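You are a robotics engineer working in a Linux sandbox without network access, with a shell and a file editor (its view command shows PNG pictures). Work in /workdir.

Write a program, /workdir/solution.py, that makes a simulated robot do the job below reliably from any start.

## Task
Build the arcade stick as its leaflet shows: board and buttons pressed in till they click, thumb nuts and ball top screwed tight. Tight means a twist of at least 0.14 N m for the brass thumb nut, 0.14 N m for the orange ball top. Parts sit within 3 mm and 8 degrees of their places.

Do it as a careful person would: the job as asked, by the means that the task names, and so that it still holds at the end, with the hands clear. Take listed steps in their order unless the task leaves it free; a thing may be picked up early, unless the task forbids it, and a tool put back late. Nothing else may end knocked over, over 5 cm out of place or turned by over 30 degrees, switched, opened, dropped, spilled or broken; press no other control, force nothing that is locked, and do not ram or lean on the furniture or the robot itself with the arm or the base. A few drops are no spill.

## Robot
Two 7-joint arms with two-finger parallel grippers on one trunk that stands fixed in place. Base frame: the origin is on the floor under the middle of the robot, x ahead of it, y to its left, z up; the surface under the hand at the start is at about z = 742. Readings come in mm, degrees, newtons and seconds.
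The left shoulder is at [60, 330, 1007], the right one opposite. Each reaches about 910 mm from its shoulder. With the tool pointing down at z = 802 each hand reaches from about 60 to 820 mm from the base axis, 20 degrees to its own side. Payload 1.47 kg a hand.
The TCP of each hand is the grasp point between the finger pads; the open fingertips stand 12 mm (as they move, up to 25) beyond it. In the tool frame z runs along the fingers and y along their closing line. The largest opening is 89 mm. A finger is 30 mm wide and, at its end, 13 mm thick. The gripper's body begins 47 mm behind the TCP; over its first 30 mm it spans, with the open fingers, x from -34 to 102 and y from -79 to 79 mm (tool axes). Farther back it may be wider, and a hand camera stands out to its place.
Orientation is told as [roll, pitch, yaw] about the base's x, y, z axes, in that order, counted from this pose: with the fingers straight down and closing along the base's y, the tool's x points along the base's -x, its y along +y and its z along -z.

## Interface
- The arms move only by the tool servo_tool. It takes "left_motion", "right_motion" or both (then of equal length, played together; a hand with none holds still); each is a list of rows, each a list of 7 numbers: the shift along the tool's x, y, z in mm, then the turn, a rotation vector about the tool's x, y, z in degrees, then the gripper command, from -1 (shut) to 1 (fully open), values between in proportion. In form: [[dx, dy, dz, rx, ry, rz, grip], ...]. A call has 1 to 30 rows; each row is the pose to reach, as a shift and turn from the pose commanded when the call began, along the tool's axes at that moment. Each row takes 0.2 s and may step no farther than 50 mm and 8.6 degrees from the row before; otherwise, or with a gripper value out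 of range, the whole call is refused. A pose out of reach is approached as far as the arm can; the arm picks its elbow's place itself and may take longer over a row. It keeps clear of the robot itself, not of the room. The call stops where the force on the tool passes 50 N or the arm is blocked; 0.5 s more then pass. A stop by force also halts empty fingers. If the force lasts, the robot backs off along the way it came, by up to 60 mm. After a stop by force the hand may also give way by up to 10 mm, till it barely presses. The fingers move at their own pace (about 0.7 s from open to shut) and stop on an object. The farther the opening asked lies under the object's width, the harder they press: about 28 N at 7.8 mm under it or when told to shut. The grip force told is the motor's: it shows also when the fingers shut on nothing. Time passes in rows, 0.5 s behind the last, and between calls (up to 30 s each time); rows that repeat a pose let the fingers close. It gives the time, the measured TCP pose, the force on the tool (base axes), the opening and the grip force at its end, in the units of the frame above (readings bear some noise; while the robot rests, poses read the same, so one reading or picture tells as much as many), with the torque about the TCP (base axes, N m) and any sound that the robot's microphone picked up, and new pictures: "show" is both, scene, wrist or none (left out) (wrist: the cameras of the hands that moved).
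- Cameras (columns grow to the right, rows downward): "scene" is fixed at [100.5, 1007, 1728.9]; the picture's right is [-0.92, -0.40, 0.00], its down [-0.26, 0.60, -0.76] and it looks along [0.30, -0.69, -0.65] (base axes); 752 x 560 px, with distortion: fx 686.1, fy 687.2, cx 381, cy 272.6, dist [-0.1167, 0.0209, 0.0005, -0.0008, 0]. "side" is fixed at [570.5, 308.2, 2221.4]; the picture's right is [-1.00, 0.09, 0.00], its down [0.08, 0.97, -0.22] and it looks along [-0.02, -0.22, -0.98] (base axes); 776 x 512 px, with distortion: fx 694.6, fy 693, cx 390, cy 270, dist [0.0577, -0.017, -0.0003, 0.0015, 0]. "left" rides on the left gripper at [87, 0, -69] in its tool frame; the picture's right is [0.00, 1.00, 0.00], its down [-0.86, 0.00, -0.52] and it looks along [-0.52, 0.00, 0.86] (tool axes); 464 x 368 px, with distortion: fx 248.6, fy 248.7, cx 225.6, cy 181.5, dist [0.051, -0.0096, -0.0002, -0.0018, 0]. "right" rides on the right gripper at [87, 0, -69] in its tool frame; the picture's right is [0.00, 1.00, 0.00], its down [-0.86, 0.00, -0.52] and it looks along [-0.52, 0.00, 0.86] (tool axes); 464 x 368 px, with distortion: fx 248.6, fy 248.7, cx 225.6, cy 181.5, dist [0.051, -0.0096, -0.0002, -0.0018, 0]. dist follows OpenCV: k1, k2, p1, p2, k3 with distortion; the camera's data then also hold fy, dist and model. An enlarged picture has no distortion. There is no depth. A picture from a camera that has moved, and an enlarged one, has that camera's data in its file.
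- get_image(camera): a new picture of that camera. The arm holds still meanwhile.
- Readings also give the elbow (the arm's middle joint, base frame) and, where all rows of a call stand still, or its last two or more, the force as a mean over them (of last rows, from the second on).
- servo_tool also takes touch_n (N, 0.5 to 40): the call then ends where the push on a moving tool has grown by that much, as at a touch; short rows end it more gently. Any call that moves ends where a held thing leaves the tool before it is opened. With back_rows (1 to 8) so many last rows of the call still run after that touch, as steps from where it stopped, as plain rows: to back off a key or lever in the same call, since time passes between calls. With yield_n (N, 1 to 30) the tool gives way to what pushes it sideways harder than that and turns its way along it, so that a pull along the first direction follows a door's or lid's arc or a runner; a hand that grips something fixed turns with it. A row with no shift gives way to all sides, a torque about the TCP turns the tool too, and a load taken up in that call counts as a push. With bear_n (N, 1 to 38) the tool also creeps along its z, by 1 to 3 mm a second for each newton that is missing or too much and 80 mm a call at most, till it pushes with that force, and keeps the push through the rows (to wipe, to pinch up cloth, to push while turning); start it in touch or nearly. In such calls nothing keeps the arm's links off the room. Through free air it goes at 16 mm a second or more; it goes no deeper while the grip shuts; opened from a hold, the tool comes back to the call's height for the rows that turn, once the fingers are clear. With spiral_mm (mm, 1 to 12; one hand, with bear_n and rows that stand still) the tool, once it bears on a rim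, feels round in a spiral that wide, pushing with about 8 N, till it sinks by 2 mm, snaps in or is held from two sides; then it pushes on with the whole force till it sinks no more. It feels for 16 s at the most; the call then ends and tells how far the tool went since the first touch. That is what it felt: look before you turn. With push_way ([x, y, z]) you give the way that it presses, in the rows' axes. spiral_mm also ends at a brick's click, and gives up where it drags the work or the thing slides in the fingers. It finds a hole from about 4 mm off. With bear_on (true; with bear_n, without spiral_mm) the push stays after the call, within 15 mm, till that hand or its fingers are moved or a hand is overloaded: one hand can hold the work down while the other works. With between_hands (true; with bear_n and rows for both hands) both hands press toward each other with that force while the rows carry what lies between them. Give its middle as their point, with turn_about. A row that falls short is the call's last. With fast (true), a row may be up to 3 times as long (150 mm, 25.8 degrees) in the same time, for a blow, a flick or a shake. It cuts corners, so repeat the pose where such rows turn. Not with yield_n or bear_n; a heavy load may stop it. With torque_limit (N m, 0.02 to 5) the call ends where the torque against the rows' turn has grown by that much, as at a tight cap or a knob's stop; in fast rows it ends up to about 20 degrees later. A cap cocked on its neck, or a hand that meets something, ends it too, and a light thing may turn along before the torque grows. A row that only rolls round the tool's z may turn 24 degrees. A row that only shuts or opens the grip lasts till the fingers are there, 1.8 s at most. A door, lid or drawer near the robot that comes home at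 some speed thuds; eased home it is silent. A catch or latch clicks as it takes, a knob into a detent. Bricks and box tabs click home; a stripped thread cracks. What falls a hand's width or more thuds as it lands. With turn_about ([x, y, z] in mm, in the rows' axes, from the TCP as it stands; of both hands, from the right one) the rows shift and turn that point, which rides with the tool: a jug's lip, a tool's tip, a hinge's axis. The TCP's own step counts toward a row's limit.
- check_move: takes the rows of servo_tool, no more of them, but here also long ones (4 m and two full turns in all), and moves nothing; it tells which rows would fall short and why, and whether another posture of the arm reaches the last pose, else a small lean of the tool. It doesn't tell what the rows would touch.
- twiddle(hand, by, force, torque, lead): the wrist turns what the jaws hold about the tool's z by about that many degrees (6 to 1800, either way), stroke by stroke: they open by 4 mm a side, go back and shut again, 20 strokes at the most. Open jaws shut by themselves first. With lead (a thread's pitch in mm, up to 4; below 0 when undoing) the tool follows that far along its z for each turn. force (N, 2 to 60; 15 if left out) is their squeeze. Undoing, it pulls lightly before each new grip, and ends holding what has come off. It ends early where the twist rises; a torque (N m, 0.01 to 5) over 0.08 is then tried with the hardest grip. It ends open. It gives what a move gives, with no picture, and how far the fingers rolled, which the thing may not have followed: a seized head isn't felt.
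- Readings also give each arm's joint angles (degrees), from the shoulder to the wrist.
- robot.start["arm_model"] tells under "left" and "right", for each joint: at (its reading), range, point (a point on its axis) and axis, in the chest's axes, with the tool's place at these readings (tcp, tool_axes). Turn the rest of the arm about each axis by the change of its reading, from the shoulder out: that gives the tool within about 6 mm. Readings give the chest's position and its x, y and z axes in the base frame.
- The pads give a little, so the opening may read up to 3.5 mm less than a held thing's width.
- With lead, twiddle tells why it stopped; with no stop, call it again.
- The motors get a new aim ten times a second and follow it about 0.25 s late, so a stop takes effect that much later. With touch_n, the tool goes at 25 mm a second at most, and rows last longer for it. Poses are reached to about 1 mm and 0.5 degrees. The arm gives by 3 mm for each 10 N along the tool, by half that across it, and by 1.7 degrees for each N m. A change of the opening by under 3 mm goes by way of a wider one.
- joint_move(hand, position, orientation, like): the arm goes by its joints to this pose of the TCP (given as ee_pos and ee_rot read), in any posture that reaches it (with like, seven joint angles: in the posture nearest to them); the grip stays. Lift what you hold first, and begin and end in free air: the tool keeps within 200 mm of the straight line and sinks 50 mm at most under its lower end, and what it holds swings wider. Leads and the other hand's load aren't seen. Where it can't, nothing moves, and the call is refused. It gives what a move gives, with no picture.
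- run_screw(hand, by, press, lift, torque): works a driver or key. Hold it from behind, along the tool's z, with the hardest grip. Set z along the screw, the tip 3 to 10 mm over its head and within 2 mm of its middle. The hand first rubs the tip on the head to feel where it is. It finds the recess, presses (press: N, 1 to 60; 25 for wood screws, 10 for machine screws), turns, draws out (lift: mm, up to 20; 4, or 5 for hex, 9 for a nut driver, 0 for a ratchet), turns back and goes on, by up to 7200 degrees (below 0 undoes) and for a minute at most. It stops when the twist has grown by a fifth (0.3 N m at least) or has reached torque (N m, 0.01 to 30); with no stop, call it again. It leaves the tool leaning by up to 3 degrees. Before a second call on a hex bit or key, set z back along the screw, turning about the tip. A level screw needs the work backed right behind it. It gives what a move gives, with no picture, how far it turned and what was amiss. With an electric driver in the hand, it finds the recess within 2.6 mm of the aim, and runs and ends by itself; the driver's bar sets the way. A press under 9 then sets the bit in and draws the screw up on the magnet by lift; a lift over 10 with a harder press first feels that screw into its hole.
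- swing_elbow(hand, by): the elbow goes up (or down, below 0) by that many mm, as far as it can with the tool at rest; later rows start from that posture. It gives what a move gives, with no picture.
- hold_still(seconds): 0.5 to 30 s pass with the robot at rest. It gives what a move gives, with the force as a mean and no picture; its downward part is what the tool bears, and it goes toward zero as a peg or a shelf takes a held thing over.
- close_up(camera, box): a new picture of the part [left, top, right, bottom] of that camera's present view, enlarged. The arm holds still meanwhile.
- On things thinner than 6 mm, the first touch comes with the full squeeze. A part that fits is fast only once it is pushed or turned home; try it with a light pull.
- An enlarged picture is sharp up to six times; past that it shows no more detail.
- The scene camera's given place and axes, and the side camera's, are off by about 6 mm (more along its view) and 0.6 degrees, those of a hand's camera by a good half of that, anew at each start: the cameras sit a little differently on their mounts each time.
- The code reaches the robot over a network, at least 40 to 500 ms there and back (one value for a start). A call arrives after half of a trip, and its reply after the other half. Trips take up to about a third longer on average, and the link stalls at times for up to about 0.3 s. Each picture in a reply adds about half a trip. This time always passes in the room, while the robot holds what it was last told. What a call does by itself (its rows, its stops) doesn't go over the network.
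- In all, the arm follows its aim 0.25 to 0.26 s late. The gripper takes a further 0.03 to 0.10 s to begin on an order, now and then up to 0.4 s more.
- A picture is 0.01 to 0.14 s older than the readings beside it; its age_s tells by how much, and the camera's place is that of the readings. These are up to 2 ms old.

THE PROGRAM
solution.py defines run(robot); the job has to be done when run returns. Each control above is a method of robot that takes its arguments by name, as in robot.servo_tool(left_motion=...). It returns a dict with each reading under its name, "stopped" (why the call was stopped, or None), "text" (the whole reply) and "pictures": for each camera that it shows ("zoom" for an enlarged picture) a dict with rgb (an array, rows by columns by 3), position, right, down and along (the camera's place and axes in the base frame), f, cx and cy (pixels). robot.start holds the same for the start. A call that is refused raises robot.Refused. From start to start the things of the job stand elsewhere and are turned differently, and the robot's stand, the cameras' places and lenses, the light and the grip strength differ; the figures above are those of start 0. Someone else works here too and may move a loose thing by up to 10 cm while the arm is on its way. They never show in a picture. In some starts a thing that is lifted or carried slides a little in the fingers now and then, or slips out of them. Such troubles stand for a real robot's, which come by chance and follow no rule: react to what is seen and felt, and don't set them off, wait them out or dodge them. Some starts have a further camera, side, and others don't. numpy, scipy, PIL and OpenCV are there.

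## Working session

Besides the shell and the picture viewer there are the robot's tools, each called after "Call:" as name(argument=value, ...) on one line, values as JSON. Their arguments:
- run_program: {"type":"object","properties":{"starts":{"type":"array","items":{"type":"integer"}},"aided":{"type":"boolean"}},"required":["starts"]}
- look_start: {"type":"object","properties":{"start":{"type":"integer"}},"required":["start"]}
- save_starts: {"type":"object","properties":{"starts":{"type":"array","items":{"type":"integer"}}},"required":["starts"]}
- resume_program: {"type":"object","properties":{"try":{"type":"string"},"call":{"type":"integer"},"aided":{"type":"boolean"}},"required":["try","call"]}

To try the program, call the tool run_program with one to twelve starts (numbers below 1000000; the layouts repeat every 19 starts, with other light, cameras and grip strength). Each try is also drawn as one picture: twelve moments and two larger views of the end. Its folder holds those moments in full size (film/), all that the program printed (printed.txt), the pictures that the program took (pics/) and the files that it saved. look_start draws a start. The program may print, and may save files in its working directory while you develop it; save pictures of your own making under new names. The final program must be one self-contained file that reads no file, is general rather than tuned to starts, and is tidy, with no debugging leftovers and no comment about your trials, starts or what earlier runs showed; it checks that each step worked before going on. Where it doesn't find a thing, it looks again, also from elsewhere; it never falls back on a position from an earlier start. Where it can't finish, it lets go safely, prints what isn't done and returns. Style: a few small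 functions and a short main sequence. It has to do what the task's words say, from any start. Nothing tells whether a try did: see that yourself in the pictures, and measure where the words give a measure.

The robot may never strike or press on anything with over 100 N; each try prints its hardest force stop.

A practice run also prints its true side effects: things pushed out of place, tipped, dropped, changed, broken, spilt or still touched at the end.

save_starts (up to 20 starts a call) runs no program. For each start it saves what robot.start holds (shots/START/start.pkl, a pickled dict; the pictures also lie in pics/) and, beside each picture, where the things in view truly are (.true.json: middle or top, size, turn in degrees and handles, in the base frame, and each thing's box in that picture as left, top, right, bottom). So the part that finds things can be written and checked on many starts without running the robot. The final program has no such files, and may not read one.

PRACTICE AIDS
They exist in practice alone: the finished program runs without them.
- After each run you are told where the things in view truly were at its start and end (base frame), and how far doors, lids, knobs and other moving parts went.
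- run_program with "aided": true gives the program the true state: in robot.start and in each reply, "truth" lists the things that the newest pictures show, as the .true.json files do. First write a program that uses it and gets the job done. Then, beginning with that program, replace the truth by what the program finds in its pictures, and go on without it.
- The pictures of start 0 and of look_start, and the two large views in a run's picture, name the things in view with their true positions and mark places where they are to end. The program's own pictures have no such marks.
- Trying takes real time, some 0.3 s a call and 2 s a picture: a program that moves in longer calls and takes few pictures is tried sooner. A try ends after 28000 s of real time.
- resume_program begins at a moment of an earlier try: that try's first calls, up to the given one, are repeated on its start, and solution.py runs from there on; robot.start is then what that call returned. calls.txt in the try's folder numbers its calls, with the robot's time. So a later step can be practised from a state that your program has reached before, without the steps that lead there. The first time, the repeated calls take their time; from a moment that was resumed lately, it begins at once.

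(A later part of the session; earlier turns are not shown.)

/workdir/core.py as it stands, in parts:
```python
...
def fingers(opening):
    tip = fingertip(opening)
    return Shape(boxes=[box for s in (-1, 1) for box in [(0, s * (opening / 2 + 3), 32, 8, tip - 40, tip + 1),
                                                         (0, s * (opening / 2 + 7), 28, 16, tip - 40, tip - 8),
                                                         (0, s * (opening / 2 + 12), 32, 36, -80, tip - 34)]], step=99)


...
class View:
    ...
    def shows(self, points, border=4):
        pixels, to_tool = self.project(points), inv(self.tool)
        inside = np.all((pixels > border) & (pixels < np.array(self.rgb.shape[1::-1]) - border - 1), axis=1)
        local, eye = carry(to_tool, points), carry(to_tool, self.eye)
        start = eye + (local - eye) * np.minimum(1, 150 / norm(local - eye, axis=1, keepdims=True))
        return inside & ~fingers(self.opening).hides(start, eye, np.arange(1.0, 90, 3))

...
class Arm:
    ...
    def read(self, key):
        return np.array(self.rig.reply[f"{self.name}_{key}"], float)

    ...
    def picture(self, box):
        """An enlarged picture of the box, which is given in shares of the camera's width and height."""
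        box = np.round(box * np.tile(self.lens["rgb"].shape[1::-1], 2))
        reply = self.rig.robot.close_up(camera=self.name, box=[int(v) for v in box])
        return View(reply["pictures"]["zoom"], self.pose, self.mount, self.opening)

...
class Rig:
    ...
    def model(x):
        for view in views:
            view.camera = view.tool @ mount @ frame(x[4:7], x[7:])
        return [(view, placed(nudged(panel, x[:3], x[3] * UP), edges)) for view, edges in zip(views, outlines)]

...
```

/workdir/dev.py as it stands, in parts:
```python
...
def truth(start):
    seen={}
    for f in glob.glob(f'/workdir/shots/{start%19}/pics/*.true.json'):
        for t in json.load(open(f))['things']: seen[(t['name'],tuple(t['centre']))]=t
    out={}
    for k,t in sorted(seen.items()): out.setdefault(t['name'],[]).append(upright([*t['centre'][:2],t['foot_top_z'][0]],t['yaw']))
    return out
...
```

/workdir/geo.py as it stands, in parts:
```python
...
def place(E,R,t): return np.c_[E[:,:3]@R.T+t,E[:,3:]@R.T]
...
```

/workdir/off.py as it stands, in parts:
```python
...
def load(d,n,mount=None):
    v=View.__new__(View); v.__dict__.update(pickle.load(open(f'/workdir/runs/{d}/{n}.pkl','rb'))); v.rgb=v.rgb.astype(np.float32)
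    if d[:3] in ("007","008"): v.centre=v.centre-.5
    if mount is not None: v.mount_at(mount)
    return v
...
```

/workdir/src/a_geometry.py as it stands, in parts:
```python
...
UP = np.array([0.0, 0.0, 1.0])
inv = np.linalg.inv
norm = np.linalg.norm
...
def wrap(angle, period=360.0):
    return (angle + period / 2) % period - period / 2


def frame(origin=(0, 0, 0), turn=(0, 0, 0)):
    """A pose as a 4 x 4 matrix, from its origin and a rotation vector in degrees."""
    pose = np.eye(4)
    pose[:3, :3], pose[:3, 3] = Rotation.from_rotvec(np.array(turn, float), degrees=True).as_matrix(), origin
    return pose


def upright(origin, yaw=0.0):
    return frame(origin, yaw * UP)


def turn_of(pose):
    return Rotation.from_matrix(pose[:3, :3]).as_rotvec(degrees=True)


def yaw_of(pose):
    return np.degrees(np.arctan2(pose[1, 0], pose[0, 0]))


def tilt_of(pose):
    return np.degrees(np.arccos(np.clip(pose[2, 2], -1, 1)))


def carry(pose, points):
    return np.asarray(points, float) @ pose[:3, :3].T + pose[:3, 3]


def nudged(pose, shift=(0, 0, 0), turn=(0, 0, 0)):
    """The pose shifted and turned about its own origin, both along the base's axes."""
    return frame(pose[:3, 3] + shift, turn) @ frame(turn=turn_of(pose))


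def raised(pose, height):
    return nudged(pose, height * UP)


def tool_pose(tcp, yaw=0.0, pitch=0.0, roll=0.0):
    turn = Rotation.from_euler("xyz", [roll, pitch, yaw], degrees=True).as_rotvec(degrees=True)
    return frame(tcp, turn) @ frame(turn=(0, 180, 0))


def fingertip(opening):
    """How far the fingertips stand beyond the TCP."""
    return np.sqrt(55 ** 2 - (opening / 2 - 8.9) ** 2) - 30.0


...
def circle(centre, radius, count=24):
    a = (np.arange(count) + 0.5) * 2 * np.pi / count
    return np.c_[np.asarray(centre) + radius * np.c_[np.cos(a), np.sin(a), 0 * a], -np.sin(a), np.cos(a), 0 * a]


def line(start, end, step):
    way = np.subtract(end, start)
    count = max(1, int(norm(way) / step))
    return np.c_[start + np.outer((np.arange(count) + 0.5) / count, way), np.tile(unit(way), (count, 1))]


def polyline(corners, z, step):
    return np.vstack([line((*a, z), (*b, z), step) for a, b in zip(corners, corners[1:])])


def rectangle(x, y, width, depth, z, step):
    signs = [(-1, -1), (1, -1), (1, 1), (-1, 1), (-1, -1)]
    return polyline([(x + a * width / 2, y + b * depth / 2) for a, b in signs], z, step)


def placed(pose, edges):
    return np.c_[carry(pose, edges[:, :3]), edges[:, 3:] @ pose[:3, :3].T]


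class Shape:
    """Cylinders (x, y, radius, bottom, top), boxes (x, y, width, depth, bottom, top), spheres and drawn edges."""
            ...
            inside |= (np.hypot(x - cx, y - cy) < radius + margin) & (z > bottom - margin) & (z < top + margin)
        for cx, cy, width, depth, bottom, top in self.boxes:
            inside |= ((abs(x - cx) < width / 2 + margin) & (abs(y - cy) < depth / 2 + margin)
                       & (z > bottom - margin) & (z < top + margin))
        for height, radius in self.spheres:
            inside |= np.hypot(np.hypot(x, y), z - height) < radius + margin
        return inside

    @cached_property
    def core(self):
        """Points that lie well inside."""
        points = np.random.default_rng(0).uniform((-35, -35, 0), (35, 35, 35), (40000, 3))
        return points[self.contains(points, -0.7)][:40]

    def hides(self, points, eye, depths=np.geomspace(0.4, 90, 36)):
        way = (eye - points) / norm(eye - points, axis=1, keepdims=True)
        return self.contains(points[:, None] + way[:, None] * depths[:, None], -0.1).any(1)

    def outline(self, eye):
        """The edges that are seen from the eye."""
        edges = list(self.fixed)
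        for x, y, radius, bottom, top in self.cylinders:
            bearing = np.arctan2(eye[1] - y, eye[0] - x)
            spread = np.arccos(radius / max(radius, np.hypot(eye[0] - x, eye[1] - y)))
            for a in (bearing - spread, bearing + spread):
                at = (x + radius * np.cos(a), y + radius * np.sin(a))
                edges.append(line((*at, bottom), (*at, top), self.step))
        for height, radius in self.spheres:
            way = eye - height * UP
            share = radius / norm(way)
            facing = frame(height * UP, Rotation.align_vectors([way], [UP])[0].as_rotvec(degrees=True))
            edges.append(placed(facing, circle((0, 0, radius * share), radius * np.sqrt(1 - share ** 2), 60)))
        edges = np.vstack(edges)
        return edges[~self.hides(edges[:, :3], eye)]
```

```bash
cd /workdir && python3 - <<'EOF'
import re
a=open('src/a_geometry.py').read()
a=a.replace('''def tilt_of(pose):''','''def heading_of(tool):
    return np.degrees(np.arctan2(-tool[0, 1], tool[1, 1]))


def tilt_of(pose):''')
a=a.replace('''def tool_pose(tcp, yaw=0.0, pitch=0.0, roll=0.0):''','''def centred(pose, point, place):
    """The pose shifted so that its own point comes to the place."""
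    return nudged(pose, place - carry(pose, point))


def glide(start, poses, step):
    """Poses in small steps that lead through the given ones."""
    path = []
    for last, pose in zip([start, *poses], poses):
        shift, turn = (pose - last)[:3, 3], turn_of(pose @ inv(last))
        count = int(max(norm(shift) / step, norm(turn) / 8.2)) + 1
        path += [nudged(last, share * shift, share * turn) for share in np.arange(1, count + 1) / count]
    return path


def tool_pose(tcp, yaw=0.0, pitch=0.0, roll=0.0):''')
a=re.sub(r'    @cached_property\n    def core.*?\[:40\]\n\n','',a,flags=re.S)
a=a.replace('''        return edges[~self.hides(edges[:, :3], eye)]
''','''        return edges[~self.hides(edges[:, :3], eye)]

    def hull(self, pose):
        """Points that span the shape."""
        return carry(pose, np.vstack([*self.fixed, self.outline(carry(inv(pose), pose[:3, 3] + 900 * UP))])[:, :3])
''')
open('src/a_geometry.py','w').write(a)
EOF
cat > src/b_kit.py <<'EOF'
# ---------------------------------------------------------------- the kit, in mm above each part's underside

TABLE = 742.0
TRAY, STAND, RIM, LID = 8.0, 20.0, 50.0, 53.0
HOLES = {"red": [(-10, 5), (-10, -33)], "yellow": [(26, 19), (26, -19)], "green": [(62, 19), (62, -19)],
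         "blue": [(98, 13), (98, -25)], "white": [(-30, 58), (6, 58)]}
STUDS = [(-118, 68), (-118, -68), (118, 68), (118, -68)]
SHAFT, POSTS = (-80, -4), (40, 8)
STRIPE = np.array([(-130, -48.8), (-44.1, -48.8), (-23.3, -64.8), (130, -64.8)])
STRIPE_SIDE = np.array([(0, 4.2), (2.6, 4.2), (2.6, 4.2), (0, 4.2)])
SIGNS = [(a, b) for a in (-1, 1) for b in (-1, 1)]
ANY_TURN = range(0, 360, 15)

# Hue in degrees, saturation and brightness, each from and to.
COLOURS = {"red": [-15, 10, 0.45, 1, 30, 999], "orange": [10, 35, 0.55, 1, 30, 999],
           "yellow": [36, 62, 0.33, 1, 30, 999], "green": [110, 170, 0.35, 1, 30, 999],
           "blue": [205, 240, 0.45, 1, 30, 999], "white": [-99, 360, 0, 0.14, 90, 999],
           "black": [-99, 360, 0, 1, 0, 105], "mat": [170, 215, 0.12, 0.45, 50, 999],
           "wood": [25, 62, 0.22, 0.62, 70, 999]}


@dataclass(eq=False)
class Part:
    name: str
    shape: Shape
    height: float
    radius: float
    spots: dict = None             # for each of its colours, points that show it
    period: float = 0.0            # the turn after which it looks the same; 0 for round parts
    levels: tuple = (0.0, TRAY)    # heights above the bench at which it may stand
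    tumbles: bool = False
    grips: tuple = ()              # the closing line's turn, and the part's width along it
    band: float = 0.0              # the height at which the pads take it
    bite: float = 0.0              # how far the fingertips reach past that
    turns: tuple = ANY_TURN        # in which it fits its place
    depths: tuple = ()             # heights above its place at which it meets it, is caught, and is let go
    crown: float = 0.0             # the height at which it is pressed till it clicks
    lead: float = 0.0              # of its thread

    @property
    def middle(self):
        return self.height / 2 * UP


def button(colour, bore):
    shape = Shape(cylinders=[(0, 0, bore - 0.45, 1, 25), (0, 0, bore + 1.6, 25, 27.5), (0, 0, bore - 2.6, 27.5, 31.7)])
    return Part(colour + " button", shape, 32, bore + 1.6, {colour: circle(24 * UP, bore - 7, 8)}, tumbles=True,
                grips=[(0, 2 * bore + 3.2)], band=26, bite=6, depths=(24.5, 22.5, 13), crown=32.8)


CASE = Part("case", Shape(
    cylinders=[(POSTS[0] + 26 * a, POSTS[1] + 14 * b, 3.9, 8, 14) for a, b in SIGNS],
    boxes=[(128.5 * s, 0, 3, 160, 0, RIM) for s in (-1, 1)] + [(0, 78.5 * s, 260, 3, 0, RIM) for s in (-1, 1)]
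    + [(*stud, 18, 18, 8, RIM) for stud in STUDS] + [(SHAFT[0] + 30 * s, SHAFT[1], 3.2, 63, 8, 18) for s in (-1, 1)]
    + [(SHAFT[0], SHAFT[1] + 30 * s, 63, 3.2, 8, 18) for s in (-1, 1)], step=4),
    66, 150, {"black": rectangle(*SHAFT, 60, 60, 13, 15)}, period=360, levels=(0,))
PANEL = Part("top panel", Shape(
    marks=[circle((*hole, 3), 12 if colour == "white" else 15) for colour in HOLES for hole in HOLES[colour]]
    + [circle((*stud, 3), 3, 8) for stud in STUDS] + [circle((*SHAFT, 3), 12), circle((*SHAFT, 3), 29, 60)]
    + [polyline(STRIPE + s * STRIPE_SIDE, 3, 3) for s in (-1, 1)] + [rectangle(0, 0, 260, 160, 3, 8)]),
    3, 150, {"black": rectangle(0, 4, 240, 80, 3, 25), "orange": polyline(STRIPE, 3, 10)}, period=360,
    levels=(STAND, RIM), bite=3, turns=[0], depths=(16, 3, -1))
LEVER = Part("lever unit", Shape(
    cylinders=[(0, 0, 4.4, 42, 72), (0, 0, 3, 72, 81)], boxes=[(0, 0, 55.2, 55.2, 0, 21), (0, 0, 55.8, 55.8, 41, 42)],
    marks=[circle((21 * a, 21 * b, 42), 2.5, 12) for a, b in SIGNS], step=3),
    82, 40, {}, period=90, tumbles=True, grips=[(0, 56)], band=41, bite=16, turns=[0, 180], depths=(11, 3, -2))
BOARD = Part("board", Shape(
    boxes=[(0, 0, 62, 37.6, 0, 1.6), (0, -15.2, 52, 6, 1.6, 8.6), (0, 14, 12.5, 9.4, 1.6, 9.1)],
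    marks=[circle((26 * s, 14, 1.6), 2, 12) for s in (-1, 1)]),
    9, 36, {"green": rectangle(0, 3, 48, 12, 1.6, 8)}, period=360, levels=(STAND, TRAY, 0),
    grips=[(0, 37.6), (90, 62), (180, 37.6), (270, 62)], band=1, bite=4, turns=[0], depths=(6, 3, -2), crown=2)
NUT = Part("thumb nut", Shape(
    cylinders=[(0, 0, 6.5, 0, 3), (0, 0, 10.75, 3, 12)], marks=[circle(12 * UP, 2.8, 16), circle(0 * UP, 3.6, 16)],
    step=1.2), 12, 11, {"yellow": circle(9 * UP, 6, 8)}, tumbles=True, grips=[(0, 21.5)], band=8.5, bite=5,
    depths=(13, 8, 3), lead=0.8)
BUTTONS = {colour: button(colour, 12 if colour == "white" else 15) for colour in HOLES}
SLEEVE = Part("sleeve", Shape(
    cylinders=[(0, 0, 6.25, 0, 29.4)], marks=[circle(z * UP, 4.75) for z in (0, 29.4)], step=1.5),
    29.4, 6.25, {"orange": line(2 * UP, 22 * UP, 3)}, tumbles=True, grips=[(0, 12.5)], band=20, bite=7,
    depths=(40, 20, 2))
WASHER = Part("dust washer", Shape(cylinders=[(0, 0, 18.9, 0, 2)], marks=[circle(z * UP, 7) for z in (0, 2)]),
              2, 19, {"black": circle(UP, 13, 12)}, levels=(STAND, TRAY, 0), grips=[(0, 37.8)], band=1, bite=3,
              depths=(36, 15, 3))
BALL = Part("ball top", Shape(spheres=[(16.0, 17.4)]), 33.4, 17.4, {"orange": circle(16 * UP, 10, 8)},
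            grips=[(0, 34.8)], band=16, bite=8, depths=(9, 6, 2), lead=1.0)

# The leaflet's steps: each part and its place in the case's frame.
STEPS = [(LEVER, (*SHAFT, 7)), (BOARD, (*POSTS, 13.5)), (PANEL, (0, 0, RIM)), *[(NUT, (*stud, LID)) for stud in STUDS],
         *[(BUTTONS[colour], (*hole, 28.5)) for colour in HOLES for hole in HOLES[colour]],
         (SLEEVE, (*SHAFT, 49)), (WASHER, (*SHAFT, LID)), (BALL, (*SHAFT, 80.3))]


def resting(part, levels, tilts):
    """Poses over the origin in which the part may rest."""
    poses = []
    for tilt in tilts:
        period = 360 if tilt % 180 else part.period
        for yaw in np.arange(0, period, min(30, 350 / part.radius)) if period else [0]:
            pose = centred(upright(0 * UP, yaw) @ frame(turn=(tilt, 0, 0)), part.middle, part.middle)
            lowest = part.shape.hull(pose)[:, 2].min() if tilt else 0
            poses += [raised(pose, level - lowest) for level in levels]
    return poses


EOF
cat > src/c_pictures.py <<'EOF'
# ---------------------------------------------------------------- pictures

def white_balance(rgb):
    """Gains for red, green and blue that give the bench's mat the same colour in each camera."""
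    pixels = rgb.reshape(-1, 3).astype(float)
    red, green, blue = pixels.T + 8
    mat = pixels[(blue > 1.04 * red) & (blue < 1.6 * red) & (green > 1.06 * red) & (green > 90)]
    gains = (146, 172, 183) / np.median(mat, axis=0) if len(mat) else np.ones(3)
    return gains / gains[1]


class View:
    """An undistorted picture from a hand's camera."""

    def __init__(self, picture, arm):
        self.rgb = np.float32(picture["rgb"] * arm.gains)
        self.f, self.centre = picture["f"], np.array([picture["cx"], picture["cy"]]) - 0.5
        self.arm, self.tool, self.opening = arm, arm.pose, arm.opening

    @property
    def camera(self):
        return self.tool @ self.arm.mount

    @property
    def eye(self):
        return self.camera[:3, 3]

    def project(self, points):
        local = carry(inv(self.camera), points)
        return self.centre + self.f * local[..., :2] / np.maximum(local[..., 2:], 1)

    def sample(self, image, points):
        return cv2.remap(image, np.float32(self.project(points[None, :, :3])), None, cv2.INTER_LINEAR)[0]

    @cached_property
    def clear(self):
        """1 where the picture isn't hidden by the fingers."""
        mask, tip = np.zeros(self.rgb.shape[:2], np.uint8), fingertip(self.opening)
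        mask[3:-3, 3:-3] = 1
        for side in (-1, 1):
            for near, far, back, front in [(-1, 7, 40, -1), (-1, 15, 40, 8), (-6, 30, 90, 34)]:
                corners = [(x, side * (self.opening / 2 + y), tip - z)
                           for x in (-16, 16) for y in (near, far) for z in (back, front)]
                cv2.fillConvexPoly(mask, cv2.convexHull(np.int32(self.project(carry(self.tool, corners)))), 0)
        return np.float32(mask)

    def coloured(self, colour):
        hsv = cv2.cvtColor(cv2.GaussianBlur(self.rgb, None, 0.7), cv2.COLOR_RGB2HSV)
        hsv[..., 0] = (hsv[..., 0] + 60) % 360 - 60
        return np.float32(np.all((hsv >= COLOURS[colour][::2]) & (hsv <= COLOURS[colour][1::2]), axis=2))

    def outline(self, shape, pose, floor=0.0):
        """The shape's edges above the floor that this picture shows, in the shape's own frame."""
        edges = shape.outline(carry(inv(pose), self.eye))
        points = carry(pose, edges[:, :3])
        return edges[(self.sample(self.clear, points) > 0.9) & (points[:, 2] > floor)]

    def find_edges(self, edges, reach):
        """For each edge point: the nearest sharp change of colour across it, within the reach in mm.

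        Gives its pixel, the normal, whether there is one, and the reach in pixels."""
        reach = max(2, round(reach * self.f / norm(edges[:, :3].mean(0) - self.eye)))
        at = self.project(edges[:, :3])
        along = self.project(edges[:, :3] + 0.1 * edges[:, 3:]) - at
        along /= norm(along, axis=1, keepdims=True) + 1e-9
        normal, steps = along[:, ::-1] * [1, -1], np.arange(-reach - 1, reach + 1.01, 0.5)
        grid = at[:, None] + steps[:, None] * normal[:, None]
        profile = sum(cv2.remap(self.rgb, np.float32(grid + side * along[:, None]), None, cv2.INTER_LINEAR,
                                borderMode=cv2.BORDER_REPLICATE) for side in (-1, 0, 1)) / 3
        slope, steps = norm(profile[:, 2:] - profile[:, :-2], axis=2), steps[1:-1]
        best = (np.sqrt(slope) * np.exp(-0.4 * (steps / reach) ** 2))[:, 1:-1].argmax(1) + 1
        before, peak, after = (slope[np.arange(len(best)), best + k] for k in (-1, 0, 1))
        offset = steps[best] + 0.25 * np.clip((before - after) / np.minimum(before - 2 * peak + after, -1e-6), -2, 2)
        good = (peak > 6) & (peak >= before) & (peak >= after)
        return at + offset[:, None] * normal, normal, good, np.full(len(at), reach)


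def fit_step(model, x, reach, stiffness):
    """Moves x so that the edges of model(x), a list of (view, edges), come onto the pictures' edges."""
    found = [view.find_edges(edges, reach) for view, edges in model(x)]
    pixels, normal, good, reach = map(np.concatenate, zip(*found))

    def misses(x):
        return ((np.vstack([view.project(edges[:, :3]) for view, edges in model(x)]) - pixels) * normal).sum(1)

    miss = misses(x)
    slope = np.array([misses(x + 0.01 * e) - miss for e in np.eye(len(x))]).T / 0.01
    step, spring = 0 * x, np.diag(stiffness)
    for width in np.geomspace(reach, np.maximum(0.5, reach / 5), 6):
        weighted = slope.T * good / (1 + ((miss + slope @ step) / width) ** 2)
        step = -np.linalg.solve(weighted @ slope + spring, weighted @ miss + spring @ x)
    return x + step, np.mean(good & (abs(miss + slope @ step) < 1.5))


LEVEL = np.array([0.3, 0.3, 1e6, 1e6, 1e6, 0.3])
FREE = np.array([0.3, 0.3, 0.3, 0.05, 0.05, 0.05])


def fit_pose(views, part, guess, stiffness, reach, floor=0.0):
    """The pose near the guess at which the part matches the views, and the share of its edges that match."""
    def pose_at(x):
        return centred(nudged(guess, turn=x[3:]), part.middle, carry(guess, part.middle) + x[:3])

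    x, quality = np.zeros(6), 0.0
    for reach in np.geomspace(reach, 0.3, 7):
        seen = [(view, view.outline(part.shape, pose_at(x), floor)) for view in views]
        seen = [(view, edges) for view, edges in seen if len(edges) > 10]
        if not seen:
            return guess, 0.0
        x, quality = fit_step(lambda x: [(view, placed(pose_at(x), edges)) for view, edges in seen], x, reach, stiffness)
    return pose_at(x), quality


def identify(views, part, guess, floor):
    """The part's pose near the guess, however it lies, and the share of its edges that match."""
    guesses = [guess, guess @ upright(0 * UP, 180)] if part is BOARD else [guess]
    if part.tumbles:
        middle = carry(guess, part.middle)
        guesses += [centred(pose, part.middle, middle) for pose in resting(part, [0], (0, 40, 90, 180))[::2 if part.period else 1]]
    fits = [fit_pose(views, part, pose, FREE, 5, floor) for pose in guesses]
    pose, quality = max(fits, key=lambda fit: fit[1] * (1.1 if tilt_of(fit[0]) < 8 else 1))
    if tilt_of(pose) < 8:
        pose = centred(upright(0 * UP, yaw_of(pose)), part.middle, carry(pose, part.middle))
        pose[2, 3] = next((TABLE + z for z in part.levels if abs(TABLE + z - pose[2, 3]) < 2), pose[2, 3])
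        pose, quality = fit_pose(views, part, pose, LEVEL, 1, floor)
    for colour, spots in part.spots.items():
        share = np.mean([view.sample(view.coloured(colour), placed(pose, spots)) for view in views])
        quality *= min(1, share / 0.25)
    return pose, quality


EOF
cat > src/d_bench.py <<'EOF'
# ---------------------------------------------------------------- the map of the bench

CELL = 2.0
GRID = np.stack(np.mgrid[160:900:CELL, -640:580:CELL, TABLE:TABLE + 1], -1)[:, :, 0]


def cell_of(points):
    cells = np.round((np.asarray(points)[..., :2] - GRID[0, 0, :2]) / CELL).astype(int)
    return tuple(np.moveaxis(np.clip(cells, 0, np.array(GRID.shape[:2]) - 1), -1, 0))


def hand_points(opening):
    """Points on the outside of the fingers, the gripper, its camera and the wrist, in the tool's frame."""
    tip, y = fingertip(opening), opening / 2
    half = [(x, y + out, tip - back) for x in np.arange(-15, 16, 5) for out, back in [(0, 0), (6, 0), (13, 10), (28, 34)]]
    half += [(x, y, -47) for x in (-34, 0, 34) for y in (0, 40, 79)] + [(x, 25, -47) for x in (70, 102)]
    half += [(x, y, z) for x, y in [(-50, 0), (-35, 35), (0, 50), (35, 35)] for z in (-120, -180, -240)]
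    return np.vstack([half, np.multiply(half, (1, -1, 1))])


class BenchMap:
    """Edges, colours and heights over the bench, from views that overlap."""

    def __init__(self, views):
        self.views = views
        self.edges, self.colours, self.masks = (lru_cache(32)(f) for f in (self.edges, self.colours, self.masks))

    def slices(self, images, z):
        """The images as they fall on the level z, each with a mask of the cells that it shows."""
        corners = np.float32([(-20, -20), (-20, 20), (20, -20), (20, 20)])
        for view, image in zip(self.views, images):
            cells = corners + np.float32(cell_of(view.eye)[::-1])
            pixels = view.project(np.c_[GRID[0, 0, :2] + CELL * cells[:, ::-1], [TABLE + z] * 4])
            warp = cv2.getPerspectiveTransform(np.float32(pixels), cells)
            yield [cv2.warpPerspective(layer, warp, GRID.shape[1::-1]) for layer in (image, view.clear)]

    def masks(self, colour):
        return [np.uint8(255 * view.coloured(colour)) for view in self.views]

    def colours(self, colour, z):
        """The share of the views in which each cell has the colour."""
        total, count = 0, 0.5
        for layer, seen in self.slices(self.masks(colour), z):
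            total, count = total + seen * layer / 255, count + seen
        return total / count

    def edges(self, z):
        """For four directions, the share of the views in which each cell has an edge."""
        total, count = 0, 0.5
        for layer, seen in self.slices([view.rgb for view in self.views], z):
            seen, dx, dy = cv2.erode(seen, None), cv2.Sobel(layer, -1, 0, 1), cv2.Sobel(layer, -1, 1, 0)
            across = np.sqrt([cv2.transform(d * d, np.ones((1, 3))) for d in (dy, 0.7 * (dy - dx), dx, 0.7 * (dy + dx))])
            total, count = total + seen * np.clip((across - 0.6 * across[[2, 3, 0, 1]]) / 90, 0, 1), count + seen
        return total / count

    def match(self, part, pose):
        """How well the part, shifted from this pose to each cell, matches the views."""
        def mean(points, layer):
            total = np.zeros(GRID.shape[:2], np.float32)
            for k, (x, y, z) in enumerate(points[:, :3]):
                shift = np.float32([[1, 0, -round(y / CELL)], [0, 1, -round(x / CELL)]])
                total += cv2.warpAffine(layer(k, 4 * round(z / 4)), shift, total.shape[::-1], flags=cv2.INTER_NEAREST)
            return total / len(points)

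        edges = placed(pose, part.shape.outline(carry(inv(pose), 500 * UP)))
        edges = edges[abs(edges[:, 5]) < 0.8]
        edges = edges[::len(edges) // 80 + 1]
        bins = np.round(np.degrees(np.arctan2(edges[:, 4], edges[:, 3])) / 45).astype(int) % 4
        score = mean(edges, lambda k, z: self.edges(z)[bins[k]])
        for colour, spots in part.spots.items():
            score *= mean(placed(pose, spots), lambda k, z: self.colours(colour, z))
        return score

    def search(self, part, poses, count):
        """The best matches of the part in any of the poses, with their scores."""
        best, which, found = 0, 0, []
        for k, pose in enumerate(poses):
            score = self.match(part, pose) * (1 if tilt_of(pose) < 1 else 0.85)
            best, which = np.maximum(best, score), np.where(score > best, k, which)
        for _ in range(count):
            cell = np.unravel_index(best.argmax(), best.shape)
            found.append((nudged(poses[which[cell]], GRID[cell]), best[cell]))
            best[norm(GRID - GRID[cell], axis=2) < part.radius + 12] = 0
        return found

    @cached_property
    def heights(self):
        """Over each cell, the lowest level through which the bare mat or the tray is seen."""
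        heights = np.full(GRID.shape[:2], 300, np.float32)
        mat = [cv2.morphologyEx(mask, cv2.MORPH_OPEN, np.ones((3, 3))) for mask in self.masks("mat")]
        wood = [cv2.morphologyEx(mask, cv2.MORPH_OPEN, np.ones((7, 7))) for mask in self.masks("wood")]
        for z in (230, 180, 140, 110, 90, 70, 55, 42, 32, 24, 16, TRAY, 0):
            bare = np.maximum(mat, wood) if z else mat
            heights[sum(seen * layer for layer, seen in self.slices(bare, z)) > 400] = z
        return heights

    def stamp(self, part, pose, height, margin=0.0):
        """Sets the height of the cells that the part covers."""
        mask = np.ones(GRID.shape[:2], np.uint8)
        cv2.fillConvexPoly(mask, cv2.convexHull(np.int32(cell_of(part.shape.hull(pose))[::-1]).T.copy()), 0)
        self.heights[CELL * ndimage.distance_transform_edt(mask) <= margin] = height

    def crowding(self, tools, opening):
        """For each pose of the tool, how much the hand would meet what stands on the bench, or come near it."""
        points = np.array([carry(tool, hand_points(width)) for tool, width in zip(tools, np.broadcast_to(opening, len(tools)))])
        cost = 0
        for size, weight in [(3, 1.0), (9, 0.15)]:
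            tops = ndimage.maximum_filter(self.heights, size)[cell_of(points)]
            cost += weight * np.clip(TABLE + tops + size - points[..., 2], 0, 25).sum(1, where=tops > 0)
        return cost


EOF
cat > offl.py <<'EOF'
import os,glob,types
os.makedirs('/tmp/w',exist_ok=True); os.chdir('/tmp/w')
for f in sorted(glob.glob('/workdir/src/*.py')): exec(compile(open(f).read(),f,'exec'))
exec(open('/workdir/dev.py').read())
os.chdir('/workdir')
def old(d,arm):
    v=View.__new__(View); v.rgb=np.float32(cv2.imdecode(d['rgb'],1)*arm.gains); v.f,v.centre,v.tool,v.opening,v.arm=d['f'],d['centre'],d['tool'],d['opening'],arm; return v
def survey(s,cal=True):
    S=pickle.load(open(glob.glob(f'/workdir/runs/014_start{s}/survey.pkl')[0],'rb')); st=pickle.load(open(f'/workdir/shots/{s}/start.pkl','rb'))
    A={a:types.SimpleNamespace(mount=S['mounts' if cal else 'mounts0'][a],gains=white_balance(st['pictures'][a]['rgb'])) for a in ('left','right')}; S['arms']=A
    return S,[old(d,A[d['arm']]) for d in S['views'] if d['box']==(0,0,1,1)]
NAMES={'thumb nut':'brass thumb nut','red button':'red arcade button','yellow button':'yellow arcade button','green button':'green arcade button','sleeve':'orange shaft sleeve','dust washer':'black dust washer','board':'green encoder board','lever unit':'lever unit','top panel':'top panel','case':'arcade stick case'}
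def rate(M,T,parts):
    o=''
    for part,n in parts:
        t=time.time(); F=M.search(part,resting(part,part.levels[:1 if part is PANEL else 9],[0])+(resting(part,[0],(40,90,180)) if part is NUT else []),n+1); o+=f' {part.name[:5]}'+(f'({time.time()-t:.0f}s)' if time.time()-t>3 else '')
        for k,(p,q) in enumerate(F):
            tr=T.get(NAMES.get(part.name)); ok='' if tr is None else '+' if any(norm((p-x)[:2,3])<9 and (not part.period or abs(wrap(yaw_of(p)-yaw_of(x),part.period))<8) for x in tr) else '-'
            o+=(' |' if k==n else ' ')+f'{q*100:.0f}{ok}'
    return o
ALL=[(CASE,1),(LEVER,1),(BOARD,1),(NUT,4),*[(b,2) for b in BUTTONS.values()],(SLEEVE,1),(WASHER,1),(BALL,1)]
EOF
cat > t4.py <<'EOF'
exec(open('/workdir/offl.py').read())
import sys
for s in map(int,sys.argv[1:]):
    S,V=survey(s,False); T=truth(s); o=rate(BenchMap(V),T,[(PANEL,1)])
    S,V=survey(s); M=BenchMap(V); print(s,o,rate(M,T,ALL),[a.gains.round(2) for a in S['arms'].values()],flush=True)
    cv2.imwrite(f'v/h{s}.png',cv2.applyColorMap(np.uint8(np.sqrt(M.heights/300)*255),cv2.COLORMAP_TURBO)[::-1,::-1])
EOF
(python3 t4.py 17 0 > /tmp/o1 &  python3 t4.py 5 4 > /tmp/o2; wait); cat /tmp/o1 /tmp/o2; python3 -c "
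import cv2,numpy as np
a=[cv2.imread(f'/workdir/v/h{s}.png') for s in (17,0,5,4)]
cv2.imwrite('/workdir/v/a.png',np.vstack([np.hstack(a[:2]),np.hstack(a[2:])]))"
```

```text
17  top p(18s) 2- |1-  case(18s) 32+ |22- lever(3s) 70+ |59- board(9s) 66+ |31- thumb 79+ 58- 57+ 45- |45- red b 78+ 76+ |35- yello 76+ 44+ |42- green 72+ 70+ |55- blue  77 62 |29 white 65 54 |54 sleev 78+ |42- dust  77+ |37- ball  55 |19 [array([0.95, 1.  , 1.06]), array([0.94, 1.  , 1.06])]
0  top p(17s) 3+ |2-  case(13s) 44+ |25- lever 69+ |58- board(5s) 69+ |32- thumb 79+ 73+ 71+ 56- |51- red b 77+ 68+ |36- yello 77+ 70+ |37- green 80+ 72+ |53- blue  81 76 |30 white 63 49 |47 sleev 61+ |60- dust  79+ |39- ball  73 |21 [array([0.98, 1.  , 1.02]), array([1.02, 1.  , 1.02])]
5  top p(18s) 3- |1-  case(17s) 34+ |22- lever 71+ |61- board(9s) 66+ |34- thumb 82+ 78+ 59+ 55- |52+ red b 70+ 61+ |34- yello 79+ 63+ |43- green 76+ 70+ |53- blue  75 74 |28 white 63 54 |48 sleev 70+ |64- dust  81+ |38- ball  77 |20 [array([1.01, 1.  , 1.  ]), array([0.98, 1.  , 1.02])]
4  top p(17s) 25+ |3-  case(12s) 56+ |29- lever 65+ |56- board(6s) 57+ |37- thumb 82+ 79+ 77+ 72+ |57- red b 78+ 63+ |46- yello 74+ 64+ |48- green 70+ 67+ |45- blue  76 69 |20 white 69 63 |59 sleev 68+ |64- dust  75+ |47- ball  75 |28 [array([1.05, 1.  , 1.01]), array([1.01, 1.  , 1.02])]
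```

View /workdir/v/a.png

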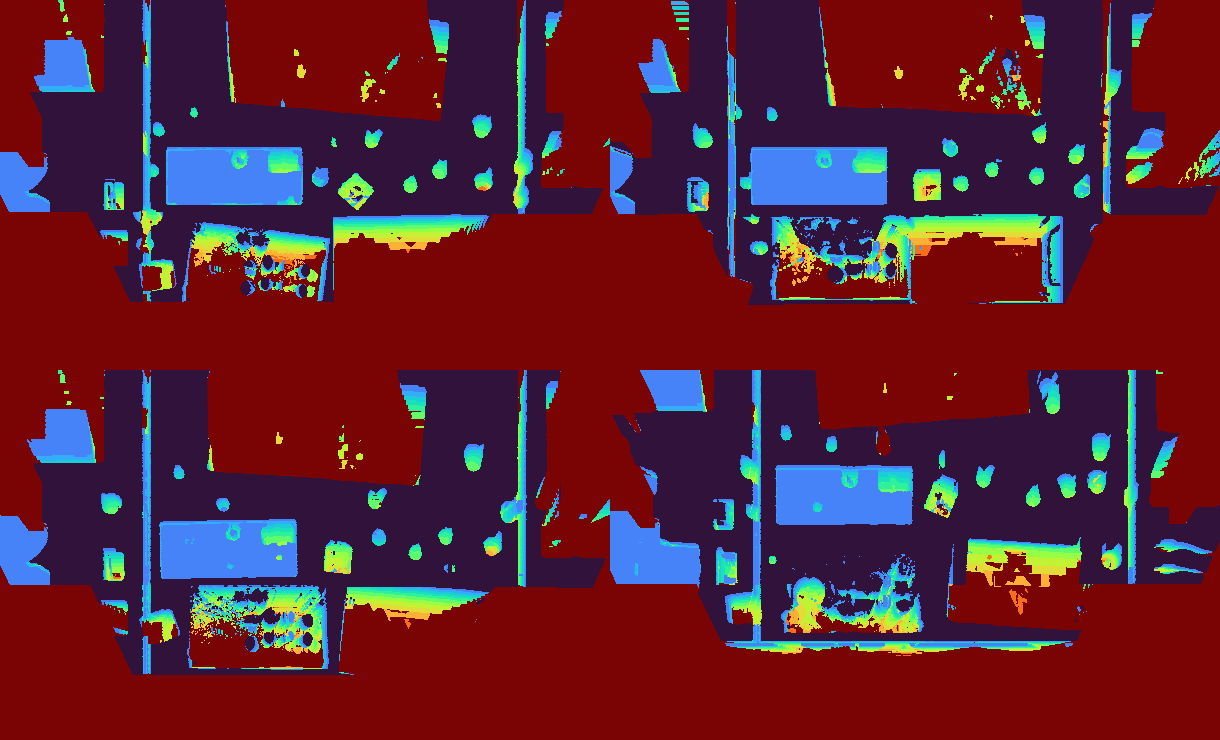

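```bash
cd /workdir && cat > t5.py <<'EOF'
exec(open('/workdir/offl.py').read())
for s in (17,0,5,4,2,9):
    S,V=survey(s); p=S['panel']; o=f'{s} '
    for name,spots in [*PANEL.spots.items(),('tape',None)]:
        if spots is None: continue
        H=[]
        for v in V:
            hsv=cv2.cvtColor(v.rgb,cv2.COLOR_RGB2HSV); e=placed(p,spots); ok=v.sample(v.clear,e)>.9
            H.append(v.sample(hsv,e)[ok])
        H=np.vstack(H); o+=f' {name} n{len(H)} '+(' '.join(str(np.percentile(H,q,axis=0).round(2)) for q in (20,50,80)) if len(H) else '')
    print(o)
EOF
python3 t5.py
```

```text
17  black n53 [209.13   0.05  91.25] [212.86   0.08 131.76] [216.01   0.13 154.78] orange n21 [ 21.24   0.3  242.12] [ 22.09   0.35 242.44] [ 22.35   0.43 242.66]
0  black n54 [208.85   0.07  76.07] [211.59   0.13 103.79] [213.48   0.21 147.96] orange n53 [ 18.4    0.33 249.7 ] [ 19.93   0.46 250.49] [ 21.31   0.54 258.55]
5  black n55 [212.89   0.08  81.47] [215.37   0.12 117.77] [218.32   0.16 146.41] orange n54 [ 18.01   0.31 228.53] [ 18.42   0.37 257.88] [ 19.76   0.41 258.43]
4  black n80 [208.21   0.09  71.2 ] [211.55   0.15  93.09] [213.81   0.21 130.41] orange n57 [ 19.95   0.54 255.55] [ 21.91   0.63 256.88] [ 23.37   0.69 265.54]
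2  black n53 [209.34   0.07  79.04] [211.84   0.14 111.03] [215.04   0.22 164.26] orange n37 [ 18.79   0.4  260.81] [ 19.87   0.46 261.91] [ 21.02   0.53 261.95]
9  black n57 [213.98   0.05  53.77] [220.29   0.09  79.69] [226.87   0.13 100.03] orange n50 [ 16.51   0.29 229.77] [ 21.42   0.42 231.32] [ 23.32   0.51 232.66]
```

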